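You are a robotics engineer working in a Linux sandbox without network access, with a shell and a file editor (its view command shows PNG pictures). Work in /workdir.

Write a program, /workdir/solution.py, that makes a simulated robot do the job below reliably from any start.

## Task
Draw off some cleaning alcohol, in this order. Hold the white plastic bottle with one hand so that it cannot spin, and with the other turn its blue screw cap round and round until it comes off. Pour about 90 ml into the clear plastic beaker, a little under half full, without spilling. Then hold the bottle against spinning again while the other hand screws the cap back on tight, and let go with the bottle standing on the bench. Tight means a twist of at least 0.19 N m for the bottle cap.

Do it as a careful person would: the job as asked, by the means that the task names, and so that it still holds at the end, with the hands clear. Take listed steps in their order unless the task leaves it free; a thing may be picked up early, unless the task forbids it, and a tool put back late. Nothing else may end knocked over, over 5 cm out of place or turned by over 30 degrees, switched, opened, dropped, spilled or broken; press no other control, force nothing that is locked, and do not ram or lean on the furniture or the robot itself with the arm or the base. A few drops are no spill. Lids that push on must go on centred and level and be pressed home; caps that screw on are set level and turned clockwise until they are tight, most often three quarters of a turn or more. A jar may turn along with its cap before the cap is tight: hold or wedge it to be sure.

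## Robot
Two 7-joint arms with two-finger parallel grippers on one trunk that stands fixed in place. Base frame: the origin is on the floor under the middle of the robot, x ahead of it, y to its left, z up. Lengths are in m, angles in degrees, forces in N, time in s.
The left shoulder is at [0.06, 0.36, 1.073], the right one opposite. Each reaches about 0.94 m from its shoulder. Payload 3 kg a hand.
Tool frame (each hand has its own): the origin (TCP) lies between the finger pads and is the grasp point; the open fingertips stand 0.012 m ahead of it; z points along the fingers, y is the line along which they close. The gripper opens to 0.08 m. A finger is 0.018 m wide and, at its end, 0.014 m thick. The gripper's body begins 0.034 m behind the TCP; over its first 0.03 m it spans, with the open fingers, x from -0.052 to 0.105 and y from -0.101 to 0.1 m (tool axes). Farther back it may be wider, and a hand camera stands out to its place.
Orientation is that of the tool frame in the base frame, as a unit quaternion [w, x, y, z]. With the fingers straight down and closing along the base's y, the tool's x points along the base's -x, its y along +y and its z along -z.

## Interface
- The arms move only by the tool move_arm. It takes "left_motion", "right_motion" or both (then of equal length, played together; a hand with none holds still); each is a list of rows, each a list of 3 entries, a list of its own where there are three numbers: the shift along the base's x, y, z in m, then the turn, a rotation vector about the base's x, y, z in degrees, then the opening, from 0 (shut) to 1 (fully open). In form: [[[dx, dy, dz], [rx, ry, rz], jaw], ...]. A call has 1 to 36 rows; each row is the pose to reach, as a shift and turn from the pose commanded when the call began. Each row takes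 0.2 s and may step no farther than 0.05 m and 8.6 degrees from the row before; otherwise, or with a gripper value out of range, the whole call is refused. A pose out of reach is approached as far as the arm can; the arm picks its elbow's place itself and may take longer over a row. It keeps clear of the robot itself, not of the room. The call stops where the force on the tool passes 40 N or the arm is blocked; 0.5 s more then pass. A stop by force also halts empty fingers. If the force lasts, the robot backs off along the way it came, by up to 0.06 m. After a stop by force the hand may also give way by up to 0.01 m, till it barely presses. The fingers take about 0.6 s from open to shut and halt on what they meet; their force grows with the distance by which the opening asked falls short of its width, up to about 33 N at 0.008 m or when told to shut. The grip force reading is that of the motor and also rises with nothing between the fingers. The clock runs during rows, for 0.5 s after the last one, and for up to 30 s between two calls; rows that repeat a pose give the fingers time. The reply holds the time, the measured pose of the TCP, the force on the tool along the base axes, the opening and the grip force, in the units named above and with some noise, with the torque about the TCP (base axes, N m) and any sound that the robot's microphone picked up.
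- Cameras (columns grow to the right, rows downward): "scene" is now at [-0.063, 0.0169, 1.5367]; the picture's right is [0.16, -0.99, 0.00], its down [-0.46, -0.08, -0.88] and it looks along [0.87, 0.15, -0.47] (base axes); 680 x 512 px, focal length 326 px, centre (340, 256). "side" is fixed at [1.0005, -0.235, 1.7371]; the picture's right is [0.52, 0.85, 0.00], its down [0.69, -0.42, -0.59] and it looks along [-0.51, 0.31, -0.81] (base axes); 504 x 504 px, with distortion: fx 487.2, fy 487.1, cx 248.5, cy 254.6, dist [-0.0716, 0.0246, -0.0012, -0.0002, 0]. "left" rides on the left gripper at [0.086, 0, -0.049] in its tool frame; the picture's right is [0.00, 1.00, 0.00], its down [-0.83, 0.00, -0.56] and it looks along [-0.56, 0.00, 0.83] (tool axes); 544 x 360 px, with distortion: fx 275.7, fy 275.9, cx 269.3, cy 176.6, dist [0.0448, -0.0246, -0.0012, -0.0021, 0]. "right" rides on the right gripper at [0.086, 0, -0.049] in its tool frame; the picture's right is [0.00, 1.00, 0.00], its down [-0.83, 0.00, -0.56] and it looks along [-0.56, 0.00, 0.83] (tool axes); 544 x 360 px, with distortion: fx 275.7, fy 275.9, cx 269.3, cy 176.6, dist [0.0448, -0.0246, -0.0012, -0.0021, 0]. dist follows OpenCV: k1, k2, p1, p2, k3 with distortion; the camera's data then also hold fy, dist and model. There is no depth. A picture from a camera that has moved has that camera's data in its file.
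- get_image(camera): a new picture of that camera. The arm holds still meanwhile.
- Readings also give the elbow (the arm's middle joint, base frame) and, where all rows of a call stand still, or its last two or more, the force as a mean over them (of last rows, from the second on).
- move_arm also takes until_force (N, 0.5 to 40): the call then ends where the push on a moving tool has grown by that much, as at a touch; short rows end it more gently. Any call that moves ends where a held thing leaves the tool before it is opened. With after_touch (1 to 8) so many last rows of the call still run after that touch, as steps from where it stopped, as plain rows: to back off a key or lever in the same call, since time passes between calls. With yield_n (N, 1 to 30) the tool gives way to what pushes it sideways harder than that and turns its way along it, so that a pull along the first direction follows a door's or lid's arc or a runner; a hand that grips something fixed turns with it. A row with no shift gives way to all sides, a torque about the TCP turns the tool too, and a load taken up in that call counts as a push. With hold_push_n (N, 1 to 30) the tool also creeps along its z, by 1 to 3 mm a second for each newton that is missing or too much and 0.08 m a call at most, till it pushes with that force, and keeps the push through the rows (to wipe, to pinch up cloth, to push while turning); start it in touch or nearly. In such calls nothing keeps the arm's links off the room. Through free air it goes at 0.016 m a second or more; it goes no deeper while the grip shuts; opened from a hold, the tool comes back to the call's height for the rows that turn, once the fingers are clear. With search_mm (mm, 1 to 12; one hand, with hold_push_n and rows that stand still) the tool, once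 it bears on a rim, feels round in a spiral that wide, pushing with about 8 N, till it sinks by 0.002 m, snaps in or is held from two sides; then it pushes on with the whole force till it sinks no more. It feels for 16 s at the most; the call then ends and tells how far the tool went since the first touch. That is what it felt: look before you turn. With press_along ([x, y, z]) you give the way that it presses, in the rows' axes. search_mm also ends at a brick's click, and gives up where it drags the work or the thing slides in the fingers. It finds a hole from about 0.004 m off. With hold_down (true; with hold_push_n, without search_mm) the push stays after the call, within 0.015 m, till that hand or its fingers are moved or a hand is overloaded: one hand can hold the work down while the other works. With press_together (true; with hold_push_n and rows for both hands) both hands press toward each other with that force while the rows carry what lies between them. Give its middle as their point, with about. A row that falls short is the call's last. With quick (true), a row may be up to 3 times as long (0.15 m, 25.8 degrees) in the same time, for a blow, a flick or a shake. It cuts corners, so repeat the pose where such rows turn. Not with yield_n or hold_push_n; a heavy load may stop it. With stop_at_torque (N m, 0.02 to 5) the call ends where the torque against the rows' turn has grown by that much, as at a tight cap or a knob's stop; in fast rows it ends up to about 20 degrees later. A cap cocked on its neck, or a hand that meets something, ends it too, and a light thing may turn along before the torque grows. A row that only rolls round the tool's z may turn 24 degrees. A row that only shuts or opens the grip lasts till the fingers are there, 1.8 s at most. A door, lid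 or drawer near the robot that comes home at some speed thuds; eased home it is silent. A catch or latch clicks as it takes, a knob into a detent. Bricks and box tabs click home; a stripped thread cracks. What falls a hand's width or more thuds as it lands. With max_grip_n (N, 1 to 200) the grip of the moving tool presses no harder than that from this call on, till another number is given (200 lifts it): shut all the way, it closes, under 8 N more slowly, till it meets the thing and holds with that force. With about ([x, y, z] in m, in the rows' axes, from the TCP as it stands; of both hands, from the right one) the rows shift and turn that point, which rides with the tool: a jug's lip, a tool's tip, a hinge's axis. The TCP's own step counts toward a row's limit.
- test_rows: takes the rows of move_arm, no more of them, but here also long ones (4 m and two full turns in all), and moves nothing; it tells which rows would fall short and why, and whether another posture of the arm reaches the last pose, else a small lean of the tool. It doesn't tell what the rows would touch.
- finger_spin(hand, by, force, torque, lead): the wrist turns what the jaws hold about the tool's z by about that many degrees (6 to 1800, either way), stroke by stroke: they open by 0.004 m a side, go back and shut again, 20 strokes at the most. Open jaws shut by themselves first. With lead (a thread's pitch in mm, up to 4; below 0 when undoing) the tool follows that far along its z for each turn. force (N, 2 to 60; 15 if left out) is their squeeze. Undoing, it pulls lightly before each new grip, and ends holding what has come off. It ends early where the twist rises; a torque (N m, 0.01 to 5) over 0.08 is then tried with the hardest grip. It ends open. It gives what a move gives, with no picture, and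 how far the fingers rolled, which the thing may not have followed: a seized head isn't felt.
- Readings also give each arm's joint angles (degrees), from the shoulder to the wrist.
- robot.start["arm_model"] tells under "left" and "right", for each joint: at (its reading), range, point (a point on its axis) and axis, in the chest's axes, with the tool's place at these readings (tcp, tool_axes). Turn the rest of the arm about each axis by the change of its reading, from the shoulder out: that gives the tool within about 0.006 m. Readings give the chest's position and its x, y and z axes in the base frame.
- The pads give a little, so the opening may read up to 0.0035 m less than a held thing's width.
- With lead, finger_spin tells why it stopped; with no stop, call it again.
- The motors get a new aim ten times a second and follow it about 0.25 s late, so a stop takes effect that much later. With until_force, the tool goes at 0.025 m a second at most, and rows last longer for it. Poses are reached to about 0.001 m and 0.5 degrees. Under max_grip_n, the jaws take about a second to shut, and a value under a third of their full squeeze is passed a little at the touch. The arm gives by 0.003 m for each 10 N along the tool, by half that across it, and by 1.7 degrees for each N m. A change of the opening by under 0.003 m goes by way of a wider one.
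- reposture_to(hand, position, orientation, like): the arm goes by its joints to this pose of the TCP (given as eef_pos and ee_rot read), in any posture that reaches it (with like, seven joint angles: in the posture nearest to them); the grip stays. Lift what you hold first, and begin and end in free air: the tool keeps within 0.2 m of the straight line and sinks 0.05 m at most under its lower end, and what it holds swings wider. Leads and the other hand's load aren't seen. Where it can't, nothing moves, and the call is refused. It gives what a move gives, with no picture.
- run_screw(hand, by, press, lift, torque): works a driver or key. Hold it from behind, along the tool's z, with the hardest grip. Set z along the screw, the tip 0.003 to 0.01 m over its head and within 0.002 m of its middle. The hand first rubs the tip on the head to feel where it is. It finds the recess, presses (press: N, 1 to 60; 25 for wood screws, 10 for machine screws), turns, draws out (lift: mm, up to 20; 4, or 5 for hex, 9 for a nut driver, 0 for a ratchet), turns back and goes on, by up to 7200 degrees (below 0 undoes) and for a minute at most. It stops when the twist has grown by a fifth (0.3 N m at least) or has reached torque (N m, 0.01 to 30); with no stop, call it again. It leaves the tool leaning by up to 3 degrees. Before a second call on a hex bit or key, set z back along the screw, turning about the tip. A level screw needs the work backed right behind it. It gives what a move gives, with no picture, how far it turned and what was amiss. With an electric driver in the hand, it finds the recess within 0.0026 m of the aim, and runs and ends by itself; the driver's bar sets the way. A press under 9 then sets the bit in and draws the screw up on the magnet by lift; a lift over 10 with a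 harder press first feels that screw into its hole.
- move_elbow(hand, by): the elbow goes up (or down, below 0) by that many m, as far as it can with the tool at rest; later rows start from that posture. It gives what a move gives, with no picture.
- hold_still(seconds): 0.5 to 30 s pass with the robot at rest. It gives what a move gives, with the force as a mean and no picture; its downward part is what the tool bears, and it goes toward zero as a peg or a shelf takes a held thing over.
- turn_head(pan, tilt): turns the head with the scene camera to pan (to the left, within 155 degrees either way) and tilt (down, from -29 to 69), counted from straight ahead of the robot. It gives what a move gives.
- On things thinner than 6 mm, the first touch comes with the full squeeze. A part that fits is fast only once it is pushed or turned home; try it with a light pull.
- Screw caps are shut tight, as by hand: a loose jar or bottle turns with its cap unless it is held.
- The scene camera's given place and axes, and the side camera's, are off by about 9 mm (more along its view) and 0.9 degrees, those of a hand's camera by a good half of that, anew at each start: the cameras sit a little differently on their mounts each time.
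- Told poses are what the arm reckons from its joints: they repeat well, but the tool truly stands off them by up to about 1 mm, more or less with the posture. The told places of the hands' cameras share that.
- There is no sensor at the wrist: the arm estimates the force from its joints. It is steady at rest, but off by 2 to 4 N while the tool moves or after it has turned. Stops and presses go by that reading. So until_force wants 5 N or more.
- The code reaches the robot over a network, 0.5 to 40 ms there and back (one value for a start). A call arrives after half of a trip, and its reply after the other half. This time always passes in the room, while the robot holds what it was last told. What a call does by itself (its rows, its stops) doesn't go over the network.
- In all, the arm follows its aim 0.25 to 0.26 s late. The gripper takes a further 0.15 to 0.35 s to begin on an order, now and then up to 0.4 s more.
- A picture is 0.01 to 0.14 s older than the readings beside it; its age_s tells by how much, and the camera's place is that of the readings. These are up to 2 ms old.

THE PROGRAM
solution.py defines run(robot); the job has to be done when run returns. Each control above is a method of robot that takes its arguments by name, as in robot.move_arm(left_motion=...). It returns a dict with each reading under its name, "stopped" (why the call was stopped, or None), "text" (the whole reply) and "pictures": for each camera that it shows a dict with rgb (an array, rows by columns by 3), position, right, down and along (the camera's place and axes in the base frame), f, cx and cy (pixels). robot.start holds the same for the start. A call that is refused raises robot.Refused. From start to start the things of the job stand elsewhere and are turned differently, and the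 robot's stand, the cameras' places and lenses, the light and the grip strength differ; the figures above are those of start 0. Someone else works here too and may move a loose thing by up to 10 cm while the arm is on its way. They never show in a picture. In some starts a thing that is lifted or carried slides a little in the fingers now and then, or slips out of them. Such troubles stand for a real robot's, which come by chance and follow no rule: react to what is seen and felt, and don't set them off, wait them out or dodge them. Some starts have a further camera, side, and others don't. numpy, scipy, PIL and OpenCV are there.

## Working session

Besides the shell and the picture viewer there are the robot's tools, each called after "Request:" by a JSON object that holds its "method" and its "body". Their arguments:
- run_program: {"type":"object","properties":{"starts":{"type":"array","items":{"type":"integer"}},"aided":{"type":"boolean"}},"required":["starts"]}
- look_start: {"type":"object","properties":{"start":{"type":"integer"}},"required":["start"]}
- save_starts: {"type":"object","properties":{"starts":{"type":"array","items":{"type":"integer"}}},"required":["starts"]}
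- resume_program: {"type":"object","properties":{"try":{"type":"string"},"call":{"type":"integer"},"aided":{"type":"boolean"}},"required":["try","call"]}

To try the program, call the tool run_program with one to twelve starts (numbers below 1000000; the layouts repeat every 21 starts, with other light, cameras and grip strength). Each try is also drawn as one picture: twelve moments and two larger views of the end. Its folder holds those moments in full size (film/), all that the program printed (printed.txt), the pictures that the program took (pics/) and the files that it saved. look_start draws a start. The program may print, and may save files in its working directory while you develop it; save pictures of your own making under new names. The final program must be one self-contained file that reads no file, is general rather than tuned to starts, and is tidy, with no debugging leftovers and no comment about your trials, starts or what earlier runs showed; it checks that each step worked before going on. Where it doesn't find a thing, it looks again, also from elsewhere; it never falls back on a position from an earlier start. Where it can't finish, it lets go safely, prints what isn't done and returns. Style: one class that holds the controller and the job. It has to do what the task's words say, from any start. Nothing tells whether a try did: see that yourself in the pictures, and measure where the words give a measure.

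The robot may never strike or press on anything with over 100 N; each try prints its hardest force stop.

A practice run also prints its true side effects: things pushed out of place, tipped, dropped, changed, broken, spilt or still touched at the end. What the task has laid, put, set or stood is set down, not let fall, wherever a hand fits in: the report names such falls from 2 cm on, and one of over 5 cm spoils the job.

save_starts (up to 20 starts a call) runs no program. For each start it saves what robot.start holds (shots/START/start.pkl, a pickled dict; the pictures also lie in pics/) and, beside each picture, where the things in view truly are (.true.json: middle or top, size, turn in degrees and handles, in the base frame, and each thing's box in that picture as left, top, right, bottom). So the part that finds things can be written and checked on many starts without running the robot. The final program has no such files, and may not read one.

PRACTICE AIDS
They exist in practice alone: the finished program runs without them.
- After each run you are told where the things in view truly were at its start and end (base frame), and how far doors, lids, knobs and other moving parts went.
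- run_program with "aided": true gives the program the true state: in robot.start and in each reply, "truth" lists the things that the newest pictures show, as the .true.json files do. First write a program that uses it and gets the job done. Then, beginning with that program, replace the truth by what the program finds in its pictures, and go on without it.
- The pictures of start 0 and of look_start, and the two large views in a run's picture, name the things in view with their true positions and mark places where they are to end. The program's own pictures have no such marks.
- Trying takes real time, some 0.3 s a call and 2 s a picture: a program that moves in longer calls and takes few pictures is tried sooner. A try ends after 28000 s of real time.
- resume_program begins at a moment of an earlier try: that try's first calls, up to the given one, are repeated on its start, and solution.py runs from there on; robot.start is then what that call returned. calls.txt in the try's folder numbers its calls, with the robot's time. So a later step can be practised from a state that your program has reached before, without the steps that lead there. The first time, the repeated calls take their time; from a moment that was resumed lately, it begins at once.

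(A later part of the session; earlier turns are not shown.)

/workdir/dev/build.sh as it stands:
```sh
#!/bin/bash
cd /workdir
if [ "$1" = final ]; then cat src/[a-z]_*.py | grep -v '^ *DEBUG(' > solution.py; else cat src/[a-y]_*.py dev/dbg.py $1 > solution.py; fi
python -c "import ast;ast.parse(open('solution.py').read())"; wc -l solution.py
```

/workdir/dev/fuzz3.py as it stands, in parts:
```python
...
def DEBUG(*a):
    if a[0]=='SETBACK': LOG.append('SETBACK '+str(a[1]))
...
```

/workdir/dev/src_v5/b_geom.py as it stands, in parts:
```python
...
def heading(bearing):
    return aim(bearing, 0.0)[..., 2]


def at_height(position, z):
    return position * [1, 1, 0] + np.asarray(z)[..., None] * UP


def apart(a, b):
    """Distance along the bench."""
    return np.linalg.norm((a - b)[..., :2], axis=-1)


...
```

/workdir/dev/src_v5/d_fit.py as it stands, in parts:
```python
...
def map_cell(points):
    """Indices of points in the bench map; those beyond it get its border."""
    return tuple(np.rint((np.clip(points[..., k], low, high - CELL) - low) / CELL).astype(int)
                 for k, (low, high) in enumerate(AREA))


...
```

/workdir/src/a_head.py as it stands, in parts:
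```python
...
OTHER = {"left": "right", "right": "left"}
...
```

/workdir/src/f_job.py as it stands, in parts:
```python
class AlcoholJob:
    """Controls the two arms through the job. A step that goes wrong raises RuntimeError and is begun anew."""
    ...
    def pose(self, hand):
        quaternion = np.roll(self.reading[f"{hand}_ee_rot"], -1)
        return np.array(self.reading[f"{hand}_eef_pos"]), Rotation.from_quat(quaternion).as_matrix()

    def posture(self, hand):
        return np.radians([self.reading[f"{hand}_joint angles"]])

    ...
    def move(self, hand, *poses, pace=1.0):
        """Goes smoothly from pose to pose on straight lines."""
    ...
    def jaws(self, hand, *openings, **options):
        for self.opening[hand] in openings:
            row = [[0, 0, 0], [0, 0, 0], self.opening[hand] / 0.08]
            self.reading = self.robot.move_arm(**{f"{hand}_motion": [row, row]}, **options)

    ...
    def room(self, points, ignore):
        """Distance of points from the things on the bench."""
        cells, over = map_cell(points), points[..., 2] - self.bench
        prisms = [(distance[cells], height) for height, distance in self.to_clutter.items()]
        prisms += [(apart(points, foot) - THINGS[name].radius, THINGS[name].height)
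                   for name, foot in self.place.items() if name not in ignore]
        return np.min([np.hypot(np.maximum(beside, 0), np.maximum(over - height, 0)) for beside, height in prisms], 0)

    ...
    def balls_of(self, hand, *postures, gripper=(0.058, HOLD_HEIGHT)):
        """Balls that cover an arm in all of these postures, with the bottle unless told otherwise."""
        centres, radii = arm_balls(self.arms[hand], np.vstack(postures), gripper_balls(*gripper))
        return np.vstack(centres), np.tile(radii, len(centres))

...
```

```bash
cd /workdir && cat dev/dbg.py; cat dev/lg.sh; ls runs | tail -20; for f in dev/x*.py; do echo "== $f"; head -30 $f; done
```

```text
import pickle, time, traceback
np.set_printoptions(precision=4, suppress=True, linewidth=250)
_LOG = []
def DEBUG(*a):
    def f(x):
        if isinstance(x, SimpleNamespace): return {k: (np.degrees(v).round().astype(int).tolist() if k in('start','end') else np.round(v,3).tolist() if not isinstance(v,str) else v) for k,v in vars(x).items() if k not in('axes','path')}
        return round(float(x),4) if isinstance(x,(float,np.floating)) else x
    with open('log.txt','a') as o: print(*map(f,a), file=o)
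class _Spy:
    def __init__(s, robot):
        s._r=robot; s.start=robot.start; s.Refused=robot.Refused; s.n=0; s.last=robot.start; s.job=None
    def __getattr__(s, name):
        def call(**kw):
            s.n+=1
            try: o=getattr(s._r,name)(**kw)
            except s._r.Refused as e:
                DEBUG('  #%d'%s.n,name,'REFUSED',str(e),{k:v for k,v in kw.items() if 'motion' not in k}); raise
            who='<'.join(f.name for f in traceback.extract_stack()[-2:-6:-1])
            T={t['name']:t for t in o.get('truth',[])}
            tr=' '.join(f"{k}={T[n]['centre']}/{T[n]['tilt']}" for k,n in(('B','isopropanol bottle'),('C','bottle cap'),('K','plastic beaker')) if n in T)
            if name=='get_image':
                j=s.job; c=kw['camera']
                pickle.dump({'cam':o['pictures'][c],'o':{'truth':o.get('truth',[])},'reading':{k:v for k,v in s.last.items() if k!='pictures'},'who':who,
                    'state':{k:getattr(j,k,None) for k in('mats','mounts','bench','place','grip','capped')}},open(f'{c[0]}{s.n}.pkl','wb'))
                DEBUG('  #%d'%s.n,'pic',c,who,tr)
            else:
                s.last=o; h=kw.get('hand') or ('left' if 'left_motion' in kw else 'right')
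                extra=[l for l in o['text'].split('\n') if not l.startswith(('left_','right_','chest','head','clock','left joints allow','right joints allow'))]
                DEBUG('  #%d'%s.n,name,h,who,'t',o['clock'],o[h+'_eef_pos'],'q',np.round(o[h+'_joint angles']).astype(int).tolist(),'F',o[h+'_contact_force'],'w',o[h+'_gripper_width'],extra,tr)
            return o
        return call
def run(robot):
    spy=_Spy(robot); job=AlcoholJob(spy); spy.job=job
    try: job.run()
    except Exception as e:
        DEBUG('CRASH',traceback.format_exc()); print('CRASH',repr(e))
    pickle.dump({k:v for k,v in vars(job).items() if k not in('robot','reading')},open('job.pkl','wb'))
def resumed(robot, run, n):
    import glob
    spy=_Spy(robot); job=AlcoholJob.__new__(AlcoholJob); spy.job=job
    vars(job).update(pickle.load(open(f'/workdir/runs/{run}/job.pkl','rb')))
    vars(job).update(pickle.load(open(glob.glob(f'/workdir/runs/{run}/[lr]{n}.pkl')[0],'rb'))['state'])
    job.robot=spy; job.reading=robot.start
    job.opening={h:0.0 if robot.start[h+'_grip_force']>10 else robot.start[h+'_gripper_width'] for h in SIDE}
    return job
#!/bin/bash
# lg.sh run from to : short log
awk -v a=${2:-0} -v b=${3:-9999} '/^  #/{n=substr($1,2)+0} n>=a&&n<=b' runs/$1/log.txt | sed -E 's/ K=.*//; s/follow<//; s/picture<look<//; s/move_arm //; s/<run//g; s/ \[\] / /; s/, /,/g; s/ q \[[^]]*\]//; s/\b0\.([0-9])/.\1/g' | cut -c1-${4:-230}
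030_start166
031_start166
032_start166
033_start159
034_start159
035_start159
036_start159
037_start166
038_start167
038_start168
038_start169
038_start170
038_start171
038_start172
038_start173
038_start174
038_start175
038_start176
038_start177
038_start178
== dev/x1.py

_see=AlcoholJob.see_bottle_in_hand
def _s(self,g):
    _see(self,g); return upright_lie(self.grip.height)
AlcoholJob.see_bottle_in_hand=_s
== dev/x2.py

def run(robot):
    j=resumed(robot,'019_start0',158); h='left'; p,R=j.pose(h)
    for d in ([0,0.001,0],[0.002,0.001,0],[0,-0.002,0],[-0.003,0.001,0],[0,0,0]):
        j.move(h,(p+d,R),pace=0.3)
        DEBUG('OFFSET',d)
        j.touch_down(h,0.022)
        j.follow(h,[j.pose(h)]*3,hold_push_n=8,search_mm=4)
        j.look('right')
        j.move(h,(j.pose(h)[0]+0.018*UP,R),pace=0.3)
== dev/x3.py

def run(robot):
    j=resumed(robot,'019_start0',62); h='right'; w='left'; j.to_pour=True
    j.require_grip=lambda:None
    plan,watch=j.plan_watched_pour(); DEBUG(plan)
    g=j.grip; T=lambda t:j.pour_pose(g.lie,plan.style,t)
    j.carry(*plan.path[1:3]); j.carry(T(0))
    def weigh():
        p,R=T(0); q=np.array([.765,-.25,p[2]]); R2=aim(-10,0.)
        j.move(h,(np.array([p[0],-.2,p[2]]),R),(q,R2),(at_height(q,.92+.062+.01),R2),pace=.6); j.touch_down(h,.02); j.jaws(h,.06,.064,.08)
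        q2=at_height(q,.92+.062)
        j.move(h,(q2,R2),(q2-.13*R2[:,2],R2),pace=.6); j.look(h); j.robot.get_image(camera='scene') if 0 else 0
        j.move(h,(q2,R2),pace=.5); j.jaws(h,.064,0.)
        j.move(h,(q,R2),(np.array([p[0],-.2,p[2]]),R),T(0),pace=.6)
    weigh()
    for ts in ((79,82,84),(84,86.5),(86,88,89.7),(90,92)):
        j.move(h,T(45),pace=.6); j.move(w,watch.low); j.move(h,T(65),pace=.6)
        for t in ts:
            j.move(h,T(t),pace=.25); j.reading=j.robot.hold_still(seconds=4)
        j.poured_ml(w)
        j.move(h,T(65),T(45),pace=.6); j.reading=j.robot.hold_still(seconds=2); j.poured_ml(w)
        j.move(w,watch.high); j.move(h,T(0),pace=.6)
        weigh()
== dev/x4.py

def run(robot):
    j=resumed(robot,'019_start0',62); h='right'; w='left'; j.to_pour=True
    j.require_grip=lambda:None
    plan,watch=j.plan_watched_pour(); DEBUG(plan)
    g=j.grip; T=lambda t:j.pour_pose(g.lie,plan.style,t)
    j.carry(*plan.path[1:3]); j.carry(T(0))
    def weigh():
        p,R=T(0); q=np.array([.765,-.25,p[2]]); R2=aim(-10,0.)
        j.move(h,(np.array([p[0],-.2,p[2]]),R),(q,R2),(at_height(q,.92+.062+.01),R2),pace=.6); j.touch_down(h,.02); j.jaws(h,.06,.064,.08)
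        q2=at_height(q,.92+.062)
        j.move(h,(q2,R2),(q2-.13*R2[:,2],R2),pace=.6); j.look(h); j.robot.get_image(camera='scene') if 0 else 0
        j.move(h,(q2,R2),pace=.5); j.jaws(h,.064,0.)
        j.move(h,(q,R2),(np.array([p[0],-.2,p[2]]),R),T(0),pace=.6)
    b=j.place['beaker'].copy(); j.place['beaker']=b+[-.1,.03,0]
    j.move(h,T(0),T(45),T(65),T(80),pace=.6)
    for t in (86,92,98,104,110,116,122,128):
        try: j.move(h,(T(t)[0]+UP*max(0,t-95)*.001,T(t)[1]),pace=.25)
        except RuntimeError as e: DEBUG(e); break
        j.reading=j.robot.hold_still(seconds=3)
    j.move(h,T(90),T(65),T(45),T(0),pace=.6); j.place['beaker']=b; j.move(h,T(0))
    weigh()
== dev/x5.py

def run(robot):
    j=resumed(robot,'023_start6',280); j.to_pour=False; j.cap_hand=None; j.grip=None; j.setbacks=1; j.cap_faces=-UP
    try:
        j.survey(SURVEY_SHIFTS[0])
        steps=j.plan_righting('left')
        for plan in steps: j.tip_cap(plan)
        j.cap_faces=-UP
        j.tip_cap(steps[1])
        j.clear_hands()
    except Exception as e:
        DEBUG('CRASH',traceback.format_exc()); print('CRASH',repr(e))
    recap=j.recap
    def recap2():
        recap(); h=OTHER[j.grip.hand]
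        p,R=j.pose(h); j.jaws(h,.036,0.)
        for k in range(14):
            p,R=j.pose(h); j.follow(h,[(p,Rotation.from_rotvec([0,0,1.0 if k<8 else 4],degrees=True).as_matrix()@R)]*3)
            DEBUG('TORQUE',bearing_of(j.pose(h)[1][:,0]),j.reading[h+'_wrist_torque'],j.reading[OTHER[h]+'_wrist_torque'])
    j.recap=recap2
    try: j.run()
    except Exception as e:
        DEBUG('CRASH',traceback.format_exc()); print('CRASH',repr(e))
    pickle.dump({k:v for k,v in vars(j).items() if k not in('robot','reading')},open('job.pkl','wb'))
ATTEMPTS=4
== dev/x6.py
ATTEMPTS=8
```

```bash
cd /workdir && cp -r src dev/src_v6 && cat dev/fuzz3.py && cat > dev/x7.py <<'EOF'

_lay=AlcoholJob.lay_cap_aside
def _drop(self):
    if getattr(self,'_dropped',False): return _lay(self)
    self._dropped=True
    h=self.cap_hand; p,R=self.pose(h)
    rng=np.random.default_rng(int(abs(p[0]*1e4+p[1]*1e5)))
    for _ in range(200):
        q=self.place['bottle']+rng.uniform(.06,.15)*heading(rng.uniform(-180,180))
        c,r=self.balls_of(OTHER[h],self.posture(OTHER[h]))
        if (self.room(q[None],('bottle',))[0]>.035 and self.to_edge[map_cell(q)]>.08 and (apart(c,q)-r).min()>.02
            and apart(q,self.arms[h].points[0])<.73): break
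    DEBUG('DROP at',q,'bottle',self.place['bottle'])
    self.move(h,(at_height(q,p[2]),R),pace=.5)
    self.jaws(h,.05); self.jaws(h,0.)
    raise RuntimeError('dropped on purpose')
AlcoholJob.lay_cap_aside=_drop
ATTEMPTS=9
EOF
dev/build.sh dev/x7.py
```

```text
import os
os.environ['OMP_NUM_THREADS']=os.environ['OPENBLAS_NUM_THREADS']='1'
import sys,traceback
ARGS=sys.argv[1:]; __name__='x'
exec(open('/workdir/dev/fake.py').read())
cv2.setNumThreads(1)
LOG=[]
def DEBUG(*a):
    if a[0]=='SETBACK': LOG.append('SETBACK '+str(a[1]))
def who(): return '<'.join(f.name for f in traceback.extract_stack()[::-1] if f.filename.endswith('f_job.py'))
class World(Fake):
    def init(s,j,rng,p):
        s.j=j; s.rng=rng; s.p=p; s.left=3; s.bench=j.bench; s.beaker=j.place['beaker'].copy()
        s.B=(j.place['bottle'].copy(),UP); s.cap='on'; s.hold={h:None for h in SIDE}; s.w={h:0.08 for h in SIDE}; s.ml=0; s.tight=True; s.bad=set()
    def fault(s,k=1):
        if s.left and s.rng.random()<s.p*k:
            s.left-=1; LOG.append('inject '+who()); return True
    def flag(s,m):
        key=m.split(' ')[0]+who()
        if key not in s.bad: s.bad.add(key); LOG.append('!! '+m+' '+who())
    def P(s,h): p,R=forward(s.arm[h],s.q[h])[:2]; return p[0],R[0]
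    def capfoot(s): return s.B[0]+CAP_SEAT*s.B[1] if isinstance(s.cap,str) else s.cap
    def out(s,stop=None):
        o=Fake.out(s,stop)
        for h in SIDE: o[h+'_gripper_width']=s.w[h]
        return o
    def step(s,h,jaw=None):
        p,R=s.P(h); H=s.hold[h]
        if H and H[0]=='B': s.B=(p+R@H[1],R@H[2])
        if H and H[0]=='C':
            c=p+R@H[1]
            if not isinstance(s.cap,str): s.cap=c
            elif np.linalg.norm(c-s.capfoot())>0.008:
                if s.tight: s.flag('pull-tight-cap')
                s.cap=c
        if jaw is not None:
            if H and jaw>s.w[h]+0.001:
                s.hold[h]=None
                if H[0]=='B':
                    if s.B[0][2]>s.bench+0.012 or s.B[1][2]<0.9: s.flag(f'drop-bottle {s.B[0][2]-s.bench:.3f} {s.B[1][2]:.2f}')
                    s.B=(at_height(s.B[0],s.bench),UP)
                elif not isinstance(s.cap,str):
                    if np.linalg.norm(s.cap-s.B[0]-CAP_SEAT*UP)<0.01: s.cap='on'
                    else:
                        if s.cap[2]>s.bench+0.02: s.flag(f'drop-cap {s.cap[2]-s.bench:.3f}')
                        s.cap=at_height(s.cap,s.bench)
            if not s.hold[h]:
                s.w[h]=jaw
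                if jaw<0.03 and np.linalg.norm(p-s.capfoot()-CAP_GRIP*UP)<0.012: s.hold[h]=('C',R.T@(s.capfoot()-p)); s.w[h]=0.0305
                elif jaw<0.056 and apart(p,s.B[0])<0.015 and p[2]<s.bench+0.1: s.hold[h]=('B',R.T@(s.B[0]-p),R.T@s.B[1]); s.w[h]=0.0565
        tilt=np.degrees(np.arccos(min(1,s.B[1][2])))
        if not isinstance(s.cap,str) and (tilt-82.3)*9.7>s.ml:
            s.ml=(tilt-82.3)*9.7
            if apart(s.B[0]+0.147*s.B[1],s.beaker)>0.015: s.flag('spill')
        c,r=arm_balls(s.arm[h],s.q[h],gripper_balls(s.w[h])); o=OTHER[h]
        oc,orr=arm_balls(s.arm[o],s.q[o],gripper_balls(s.w[o]))
        g=gap_between(c,r,oc[0],orr)[0]
        if g<-0.012: s.flag(f'arms {g:.3f}')
        c=c[0]; held=s.hold[h] and s.hold[h][0]=='B'
        bb=s.B[0]+np.outer([.029,.055,.08,.098],s.B[1])
        if held: c=np.vstack([c,bb]); r=np.r_[r,[.029]*4]
        else:
            g=gap_between(c[None],r,bb,[.029]*4)[0]
            if g<-0.005: s.flag(f'hit-bottle {g:.3f}')
        g=(np.hypot(np.maximum(apart(c,s.beaker)-0.031,0),np.maximum(c[:,2]-s.bench-0.08,0))-r).min()
        if g<-0.001: s.flag(f'hit-beaker {g:.3f}')
        on=s.j.to_edge[map_cell(c)]>0; g=(c[:,2]-r-s.bench)[on].min(initial=1)
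        if g<-0.004: s.flag(f'hit-bench {g:.3f}')
        if held: return s.B[0][2]<s.bench-0.0005
        if s.hold[h]:
            f=p+R@s.hold[h][1]; return f[2]<s.bench or (apart(f,s.B[0])<0.02 and f[2]<s.bench+CAP_SEAT+0.004)
    def move_arm(s,left_motion=None,right_motion=None,**kw):
        h='left' if left_motion else 'right'; p,R=forward(s.arm[h],s.q[h])[:2]; lp,lr=np.zeros(3),np.eye(3); rows=left_motion or right_motion
        stop=s.rng.integers(len(rows)) if np.any(rows[-1][0]) and not kw and s.fault(0.5) else -1
        for k,(d,r,j) in enumerate(rows):
            if k==stop: return s.out('blocked')
            M=Rotation.from_rotvec(r,degrees=True).as_matrix()
            if np.linalg.norm(d-lp)>0.05 or np.degrees(np.linalg.norm(turn_between(lr,M)))>(8.6 if np.linalg.norm(d-lp)>1e-6 else 24): s.flag('row'); raise s.Refused('row')
            lp,lr=np.array(d),M
            s.q[h]=solve(s.arm[h],s.q[h],p+d,M@R,3); s.t+=0.2
            if s.step(h,j*0.08) and 'until_force' in kw: return s.out('touch')
        return s.out()
    def reposture_to(s,hand,position,orientation,like):
        if s.fault(0.3): raise s.Refused('no')
        if s.hold[hand]: s.flag('travel-holding')
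        q0=s.q[hand]; q=solve(s.arm[hand],np.radians([like]),np.array(position),Rotation.from_quat(np.roll(orientation,-1)).as_matrix(),10)
        for k in np.linspace(0,1,7)[1:]: s.q[hand]=q0+(q-q0)*k; s.step(hand)
        return s.out()
    def finger_spin(s,hand,by,**kw):
        if not (s.hold[OTHER[hand]] and isinstance(s.cap,str)): s.flag('spin-wrong')
        if s.fault(2): raise s.Refused('no')
        s.q[hand][0,6]=np.radians(s.rng.uniform(-195,100)); s.tight=by>0; p,R=s.P(hand)
        s.hold[hand]=('C',R.T@(s.capfoot()-p)) if by<0 else None; s.w[hand]=0.0305 if by<0 else 0.04
        return s.out('it has come off' if by<0 else 'torque asked')
class K(J):
    def holds(s,*a): return AlcoholJob.holds(s,*a) and not s.robot.fault()
    def chk(s,k=1):
        if s.robot.fault(k): raise RuntimeError('injected')
    def confirm(s,*a,**k): s.chk()
    def check_seat(s,v): s.chk(5)
    def confirm_cap(s,h): s.chk(2)
    def sight(s,*a): r=J.sight(s,*a); s.chk(2); return r
    def see_in_hand(s,h,parts,e,g): s.chk(); return e
    def poured_ml(s,h): s.chk(); s.most_seen_ml=s.robot.ml; return s.robot.ml
    def survey(s,shift):
        for hand in SIDE:
            for number, pose in enumerate(SURVEY):
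                position, axes = mirrored(hand, pose); (s.move if number else s.travel)(hand, (position + shift, axes))
        w=s.robot; s.place={}; s.chk(); s.capped=isinstance(w.cap,str); s.place={'bottle':w.B[0].copy(),'beaker':w.beaker}
        if not s.capped: s.place['cap']=w.cap.copy()
runs=sorted(glob.glob('runs/015_*/map.pkl'))
for seed in map(int,ARGS):
    LOG.clear(); run=runs[seed%len(runs)][:-8]; j=setup(run); j.__class__=K; w=j.robot; w.__class__=World; w.init(j,np.random.default_rng(seed),[0.006,0.012,0.02][seed%3])
    w.p=0; j.uncap(); j.clear_hands(); j.to_pour=False; w.ml=90
    while True:
        c=w.B[0]+heading(w.rng.uniform(0,360))*w.rng.uniform(0.048,0.2)
        if j.to_edge[map_cell(c)]>0.02 and j.room(c,('cap',))>0.018: break
    w.cap=c; LOG.append(f'cap {c} bottle {w.B[0]} beaker {w.beaker}'); ATTEMPTS=4
    print_=print; print=lambda *a:LOG.append(' '.join(a)) if not a[0].startswith('Setback') else None
    try: j.run()
    except Exception: LOG.append('!! CRASH '+traceback.format_exc()[-600:])
    print=print_
    ok=LOG[-1].startswith('Done') and w.tight and 83<w.ml<97 and not any(l.startswith('!!') for l in LOG)
    print(f'seed {seed} {run[9:]} ml {w.ml:.0f} faults {3-w.left}', f'{j.setbacks} ok' if ok else 'BAD\n   '+'\n   '.join(list(dict.fromkeys(LOG))[:14]),flush=True)
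1572 solution.py
```

Request:
{"method": "run_program", "body": {"starts": [113,115,117,119,121,123,125,127], "aided": true}}

```text
start 113: the program ran to its end; ended at 660 s after 369 calls; force stops 0; side effects: none; picture: runs/039_start113/film.png
truly, at the start (base frame, m): isopropanol bottle middle [0.855, 0.182, 0.976], turned 58.0 degrees; plastic beaker middle [0.726, 0.107, 0.942], turned -161.0 degrees; parts scale tare button middle [0.712, -0.305, 0.921], slid to -0.0 (shut 0.0, open 0.002); bottle cap middle [0.855, 0.182, 1.045], turned 58.0 degrees; parts scale middle [0.798, -0.25, 0.911], turned -90.0 degrees
truly, at the end (base frame, m): isopropanol bottle middle [0.67, 0.221, 0.976], turned 60.0 degrees; plastic beaker middle [0.726, 0.107, 0.942], turned -161.0 degrees; bottle cap middle [0.67, 0.221, 1.046], turned -148.0 degrees
truly, parts that move: parts scale tare button slides from 0 (shut) to 2 (open) mm: -0 at the start, -0 to -0 on the way, -0 at the end; left rework bench drawer slides from 0 (shut) to 415 (open) mm: 0 at the start, 0 to 0 on the way, 0 at the end
Setback: the bottle has slid in the fingers
Setback: dropped on purpose
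Done: about 88 ml are in the beaker and the cap is tight.

start 115: the program ran to its end; ended at 595 s after 319 calls; force stops 0; side effects: none; picture: runs/039_start115/film.png
truly, at the start (base frame, m): isopropanol bottle middle [0.831, 0.019, 0.976], turned 49.0 degrees; plastic beaker middle [0.781, -0.1, 0.942], turned 123.0 degrees; bottle cap middle [0.831, 0.019, 1.045], turned 49.0 degrees; parts scale tare button middle [0.762, -0.305, 0.921], slid to -0.0 (shut 0.0, open 0.002)
truly, at the end (base frame, m): isopropanol bottle middle [0.726, 0.147, 0.976], turned 37.0 degrees; plastic beaker middle [0.781, -0.1, 0.942], turned 123.0 degrees; bottle cap middle [0.726, 0.147, 1.046], turned -161.0 degrees
truly, parts that move: parts scale tare button slides from 0 (shut) to 2 (open) mm: -0 at the start, -0 to -0 on the way, -0 at the end; left rework bench drawer slides from 0 (shut) to 415 (open) mm: 0 at the start, 0 to 0 on the way, 0 at the end; right rework bench drawer slides from 0 (shut) to 415 (open) mm: 0 at the start, 0 to 0 on the way, 0 at the end
Setback: dropped on purpose
Done: about 89 ml are in the beaker and the cap is tight.

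start 117: the program ran to its end; ended at 742 s after 396 calls; force stops 1, the hardest at 48 N; side effects: none; picture: runs/039_start117/film.png
truly, at the start (base frame, m): isopropanol bottle middle [0.657, 0.022, 0.976], turned -172.0 degrees; plastic beaker middle [0.634, -0.181, 0.942], turned -112.0 degrees; bottle cap middle [0.657, 0.022, 1.045], turned -172.0 degrees
truly, at the end (base frame, m): isopropanol bottle middle [0.732, 0.216, 0.976], turned -157.0 degrees; plastic beaker middle [0.634, -0.181, 0.942], turned -113.0 degrees; bottle cap middle [0.732, 0.216, 1.046], turned -6.0 degrees; parts scale tare button middle [0.712, -0.305, 0.921], slid to -0.0 (shut 0.0, open 0.002)
truly, parts that move: left rework bench drawer slides from 0 (shut) to 415 (open) mm: 0 at the start, 0 to 0 on the way, 0 at the end; parts scale tare button slides from 0 (shut) to 2 (open) mm: -0 at the start, -0 to -0 on the way, -0 at the end
Setback: dropped on purpose
Setback: the left hand didn't get there (stopped in row 15 (left hand): the force on the tool passed its limit at 48 N (the readings are from after the stop); the commanded pose is now the measured one)
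Setback: there was no room to get at the fallen cap
Done: about 88 ml are in the beaker and the cap is tight.

start 119: the program ran to its end; ended at 553 s after 287 calls; force stops 0; side effects: none; picture: runs/039_start119/film.png
truly, at the start (base frame, m): isopropanol bottle middle [0.664, 0.297, 0.976], turned -141.0 degrees; plastic beaker middle [0.797, -0.107, 0.942], turned -139.0 degrees; bottle cap middle [0.664, 0.297, 1.045], turned -141.0 degrees; parts scale tare button middle [0.662, -0.305, 0.921], slid to -0.0 (shut 0.0, open 0.002); parts scale middle [0.748, -0.25, 0.911], turned -90.0 degrees
truly, at the end (base frame, m): isopropanol bottle middle [0.665, 0.295, 0.976], turned -140.0 degrees; plastic beaker middle [0.797, -0.107, 0.942], turned -139.0 degrees; bottle cap middle [0.665, 0.295, 1.046], turned 4.0 degrees; parts scale tare button middle [0.662, -0.305, 0.921], slid to -0.0 (shut 0.0, open 0.002)
truly, parts that move: parts scale tare button slides from 0 (shut) to 2 (open) mm: -0 at the start, -0 to -0 on the way, -0 at the end; left rework bench drawer slides from 0 (shut) to 415 (open) mm: 0 at the start, 0 to 0 on the way, 0 at the end
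Setback: dropped on purpose
Done: about 89 ml are in the beaker and the cap is tight.

start 121: the program ran to its end; ended at 603 s after 317 calls; force stops 0; side effects: none; picture: runs/039_start121/film.png
truly, at the start (base frame, m): isopropanol bottle middle [0.776, -0.051, 0.976], turned -49.0 degrees; plastic beaker middle [0.955, -0.205, 0.942], turned -179.0 degrees; parts scale tare button middle [0.662, -0.305, 0.921], slid to -0.0 (shut 0.0, open 0.002); bottle cap middle [0.776, -0.051, 1.045], turned -49.0 degrees; parts scale middle [0.748, -0.25, 0.911], turned -90.0 degrees
truly, at the end (base frame, m): isopropanol bottle middle [0.651, 0.026, 0.976], turned -49.0 degrees; plastic beaker middle [0.955, -0.205, 0.942], turned -179.0 degrees; parts scale tare button middle [0.662, -0.305, 0.921], slid to -0.0 (shut 0.0, open 0.002)
truly, parts that move: parts scale tare button slides from 0 (shut) to 2 (open) mm: -0 at the start, -0 to -0 on the way, -0 at the end; left rework bench drawer slides from 0 (shut) to 415 (open) mm: 0 at the start, 0 to 0 on the way, 0 at the end; right rework bench drawer slides from 0 (shut) to 415 (open) mm: 0 at the start, 0 to 0 on the way, 0 at the end
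Setback: dropped on purpose
Done: about 94 ml are in the beaker and the cap is tight.

start 123: the program ran to its end; ended at 563 s after 301 calls; force stops 0; side effects: none; picture: runs/039_start123/film.png
truly, at the start (base frame, m): isopropanol bottle middle [0.792, 0.237, 0.976], turned 49.0 degrees; plastic beaker middle [0.79, -0.065, 0.942], turned -11.0 degrees; bottle cap middle [0.792, 0.237, 1.045], turned 49.0 degrees; parts scale tare button middle [0.712, -0.305, 0.921], slid to -0.0 (shut 0.0, open 0.002)
truly, at the end (base frame, m): isopropanol bottle middle [0.704, 0.178, 0.976], turned 55.0 degrees; plastic beaker middle [0.79, -0.065, 0.942], turned -11.0 degrees; bottle cap middle [0.704, 0.178, 1.046], turned -160.0 degrees; parts scale tare button middle [0.712, -0.305, 0.921], slid to -0.0 (shut 0.0, open 0.002)
truly, parts that move: parts scale tare button slides from 0 (shut) to 2 (open) mm: -0 at the start, -0 to -0 on the way, -0 at the end; left rework bench drawer slides from 0 (shut) to 415 (open) mm: 0 at the start, 0 to 0 on the way, 0 at the end; right rework bench drawer slides from 0 (shut) to 415 (open) mm: 0 at the start, 0 to 0 on the way, 0 at the end
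Setback: dropped on purpose
Done: about 89 ml are in the beaker and the cap is tight.

start 125: the program ran to its end; ended at 565 s after 284 calls; force stops 0; side effects: none; picture: runs/039_start125/film.png
truly, at the start (base frame, m): isopropanol bottle middle [0.707, 0.057, 0.976], turned -180.0 degrees; plastic beaker middle [0.828, -0.001, 0.942], turned -85.0 degrees; bottle cap middle [0.707, 0.057, 1.045], turned -180.0 degrees; parts scale tare button middle [0.662, -0.255, 0.921], slid to -0.0 (shut 0.0, open 0.002); parts scale middle [0.748, -0.2, 0.911], turned -90.0 degrees; safety goggles middle [0.948, 0.4, 0.939], turned -70.0 degrees
truly, at the end (base frame, m): isopropanol bottle middle [0.707, 0.056, 0.976], turned -179.0 degrees; plastic beaker middle [0.828, -0.001, 0.942], turned -85.0 degrees; parts scale tare button middle [0.662, -0.255, 0.921], slid to -0.0 (shut 0.0, open 0.002)
truly, parts that move: parts scale tare button slides from 0 (shut) to 2 (open) mm: -0 at the start, -0 to -0 on the way, -0 at the end; left rework bench drawer slides from 0 (shut) to 415 (open) mm: 0 at the start, 0 to 0 on the way, 0 at the end
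Setback: dropped on purpose
Done: about 92 ml are in the beaker and the cap is tight.

start 127: the program ran to its end; ended at 584 s after 299 calls; force stops 0; side effects: none; picture: runs/039_start127/film.png
truly, at the start (base frame, m): isopropanol bottle middle [0.637, 0.166, 0.976], turned 14.0 degrees; plastic beaker middle [0.913, -0.151, 0.942], turned 69.0 degrees; bottle cap middle [0.637, 0.166, 1.045], turned 14.0 degrees; parts scale tare button middle [0.662, -0.255, 0.921], slid to -0.0 (shut 0.0, open 0.002); parts scale middle [0.748, -0.2, 0.911], turned -90.0 degrees
truly, at the end (base frame, m): isopropanol bottle middle [0.636, 0.165, 0.976], turned 11.0 degrees; plastic beaker middle [0.913, -0.151, 0.942], turned 69.0 degrees; bottle cap middle [0.636, 0.165, 1.046], turned 170.0 degrees; parts scale tare button middle [0.662, -0.255, 0.921], slid to -0.0 (shut 0.0, open 0.002)
truly, parts that move: parts scale tare button slides from 0 (shut) to 2 (open) mm: -0 at the start, -0 to -0 on the way, -0 at the end; left rework bench drawer slides from 0 (shut) to 415 (open) mm: 0 at the start, 0 to 0 on the way, 0 at the end; right rework bench drawer slides from 0 (shut) to 415 (open) mm: 0 at the start, 0 to 0 on the way, 0 at the end
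Setback: dropped on purpose
Done: about 90 ml are in the beaker and the cap is tight.
```

```bash
cd /workdir && grep -n -v '^  #' runs/039_start117/log.txt | grep -n -E 'DROP|SETBACK|tip|fetch|take|survey' | cut -c1-420; grep -n 'passed its limit' runs/039_start117/log.txt | cut -c1-600; for s in 113 115 119 121 123 125 127; do echo "== $s"; grep -E '^(DROP|tip|survey cap)' runs/039_start$s/log.txt | cut -c1-300; done
```

```text
3:26:survey bottle [0.6568 0.0212 0.9019] 0.3194
5:28:survey beaker [ 0.6347 -0.1807  0.9019] 0.3072
13:36:take {'cost': 2.834, 'hand': 'right', 'foot': [0.657, 0.021, 0.902], 'bearing': 2.56, 'height': 0.062, 'start': [44, -7, 4, 132, -119, 55, -45], 'end': [40, 29, 1, 115, -136, 63, -24]}
24:78:DROP at [0.7089 0.0673 0.9019] bottle [0.6568 0.0212 0.9019]
25:82:SETBACK dropped on purpose
28:126:survey bottle [0.6567 0.0205 0.9019] 0.3334
30:128:survey cap [0.7086 0.0661 0.9019] 0.6086
33:131:survey beaker [ 0.6346 -0.1805  0.9019] 0.2878
42:140:take {'cost': 2.126, 'hand': 'left', 'foot': [0.657, 0.02, 0.902], 'bearing': -59.634, 'height': 0.062, 'start': [-31, -15, 41, 137, 122, 64, 50], 'end': [-18, 35, 42, 118, 128, 50, 11]}
102:302:tip {'cost': 2.788, 'hand': 'left', 'first': [0.709, 0.066, 0.902, -80.0, 45.0], 'last': [0.675, 0.175, 0.902, -80.0, 45.0], 'lift': 0.03, 'start': [20, 16, -4, 91, 48, 60, 96]} [-0. -0. -1.]
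103:306:SETBACK the left hand didn't get there (stopped in row 15 (left hand): the force on the tool passed its limit at 48 N (the readings are from after the stop); the commanded pose is now the measured one)
104:337:survey bottle [0.658  0.0202 0.9019] 0.3423
106:339:survey cap [0.7084 0.066  0.9019] 0.596
109:342:survey beaker [ 0.6348 -0.181   0.9019] 0.311
118:351:fetch 1000.0 42.5404 {'cost': 1.328, 'foot': [0.725, 0.225, 0.902], 'bearing': 15.398, 'lift': 0.042}
119:352:take {'cost': 0.581, 'hand': 'left', 'foot': [0.658, 0.02, 0.902], 'bearing': 0.398, 'height': 0.062, 'start': [-6, -16, 49, 135, -115, 46, -41], 'end': [-3, 35, 43, 122, -147, 77, -36]}
135:405:SETBACK there was no room to get at the fallen cap
136:435:survey bottle [0.7323 0.2234 0.9019] 0.3565
138:437:survey cap [0.7087 0.0665 0.9019] 0.5816
141:440:survey beaker [ 0.6345 -0.1807  0.9019] 0.3061
149:448:tip {'cost': 3.302, 'hand': 'left', 'first': [0.709, 0.066, 0.902, -20.0, 90.0], 'last': [0.675, 0.325, 0.902, -20.0, 90.0], 'lift': 0.16, 'start': [23, 28, 2, 62, -1, 89, -175]} [-0. -0. -1.]
152:468:take {'cost': 1.53, 'hand': 'right', 'foot': [0.732, 0.223, 0.902], 'bearing': 55.943, 'height': 0.062, 'start': [39, 18, -2, 98, 142, 32, 34], 'end': [41, 57, -3, 64, 152, 36, 26]}
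305:  #203 move_arm left follow<move<tip_cap<right_cap t 382.2 [0.7125, 0.0714, 1.0034] q [15, 26, 2, 100, 59, 49, 78] F [-0.8, 2.7, 5.5] w 0.0798 ['stops so far: 1, the hardest at 48 N', 'stopped in row 15 (left hand): the force on the tool passed its limit at 48 N (the readings are from after the stop); the commanded pose is now the measured one'] B=[0.659, 0.021, 0.976]/1 C=[0.709, 0.067, 0.91]/0 K=[0.634, -0.181, 0.942]/0
306:SETBACK the left hand didn't get there (stopped in row 15 (left hand): the force on the tool passed its limit at 48 N (the readings are from after the stop); the commanded pose is now the measured one)
== 113
DROP at [0.7802 0.2783 0.8994] bottle [0.6757 0.221  0.8994]
survey cap [0.7815 0.2783 0.8994] 0.6021
tip {'cost': 0.759, 'hand': 'left', 'first': [0.781, 0.278, 0.899, -80.0, 45.0], 'last': [0.775, 0.35, 0.899, -80.0, 45.0], 'lift': 0.03, 'start': [-2, 28, -3, 72, 47, 79, 86]} [-0. -0. -1.]
== 115
DROP at [0.7309 0.2236 0.9028] bottle [0.7203 0.1475 0.9028]
survey cap [0.7299 0.2243 0.9028] 0.6175
tip {'cost': 2.306, 'hand': 'left', 'first': [0.73, 0.224, 0.903, -60.0, 45.0], 'last': [0.775, 0.275, 0.903, -60.0, 45.0], 'lift': 0.03, 'start': [8, 9, -4, 101, 49, 52, 100]} [-0. -0. -1.]
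== 119
DROP at [0.7132 0.3488 0.9016] bottle [0.6635 0.2964 0.9016]
survey cap [0.7119 0.3505 0.9016] 0.6038
tip {'cost': 2.409, 'hand': 'left', 'first': [0.712, 0.351, 0.902, -80.0, 45.0], 'last': [0.725, 0.425, 0.902, -80.0, 45.0], 'lift': 0.03, 'start': [-7, 15, -5, 89, 47, 81, 78]} [-0. -0. -1.]
== 121
DROP at [0.641  0.1297 0.9038] bottle [0.65   0.025  0.9038]
survey cap [0.6372 0.1292 0.9038] 0.6003
== 123
DROP at [0.6972 0.2785 0.9012] bottle [0.7    0.175  0.9012]
survey cap [0.6967 0.2793 0.9012] 0.5788
== 125
DROP at [0.7124 0.138  0.9017] bottle [0.7057 0.0566 0.9017]
survey cap [0.7065 0.1366 0.9017] 0.616
tip {'cost': 1.77, 'hand': 'left', 'first': [0.706, 0.137, 0.902, -20.0, 45.0], 'last': [0.7, 0.2, 0.902, -20.0, 45.0], 'lift': 0.03, 'start': [19, 3, 1, 116, 2, 15, -183]} [-0. -0. -1.]
== 127
DROP at [0.7169 0.1589 0.9007] bottle [0.6368 0.167  0.9007]
survey cap [0.7169 0.16   0.9007] 0.6037
tip {'cost': 2.078, 'hand': 'left', 'first': [0.717, 0.16, 0.901, -120.0, 45.0], 'last': [0.7, 0.3, 0.901, -120.0, 45.0], 'lift': 0.03, 'start': [6, 35, -3, 57, 43, 106, 69]} [-0. -0. -1.]
```

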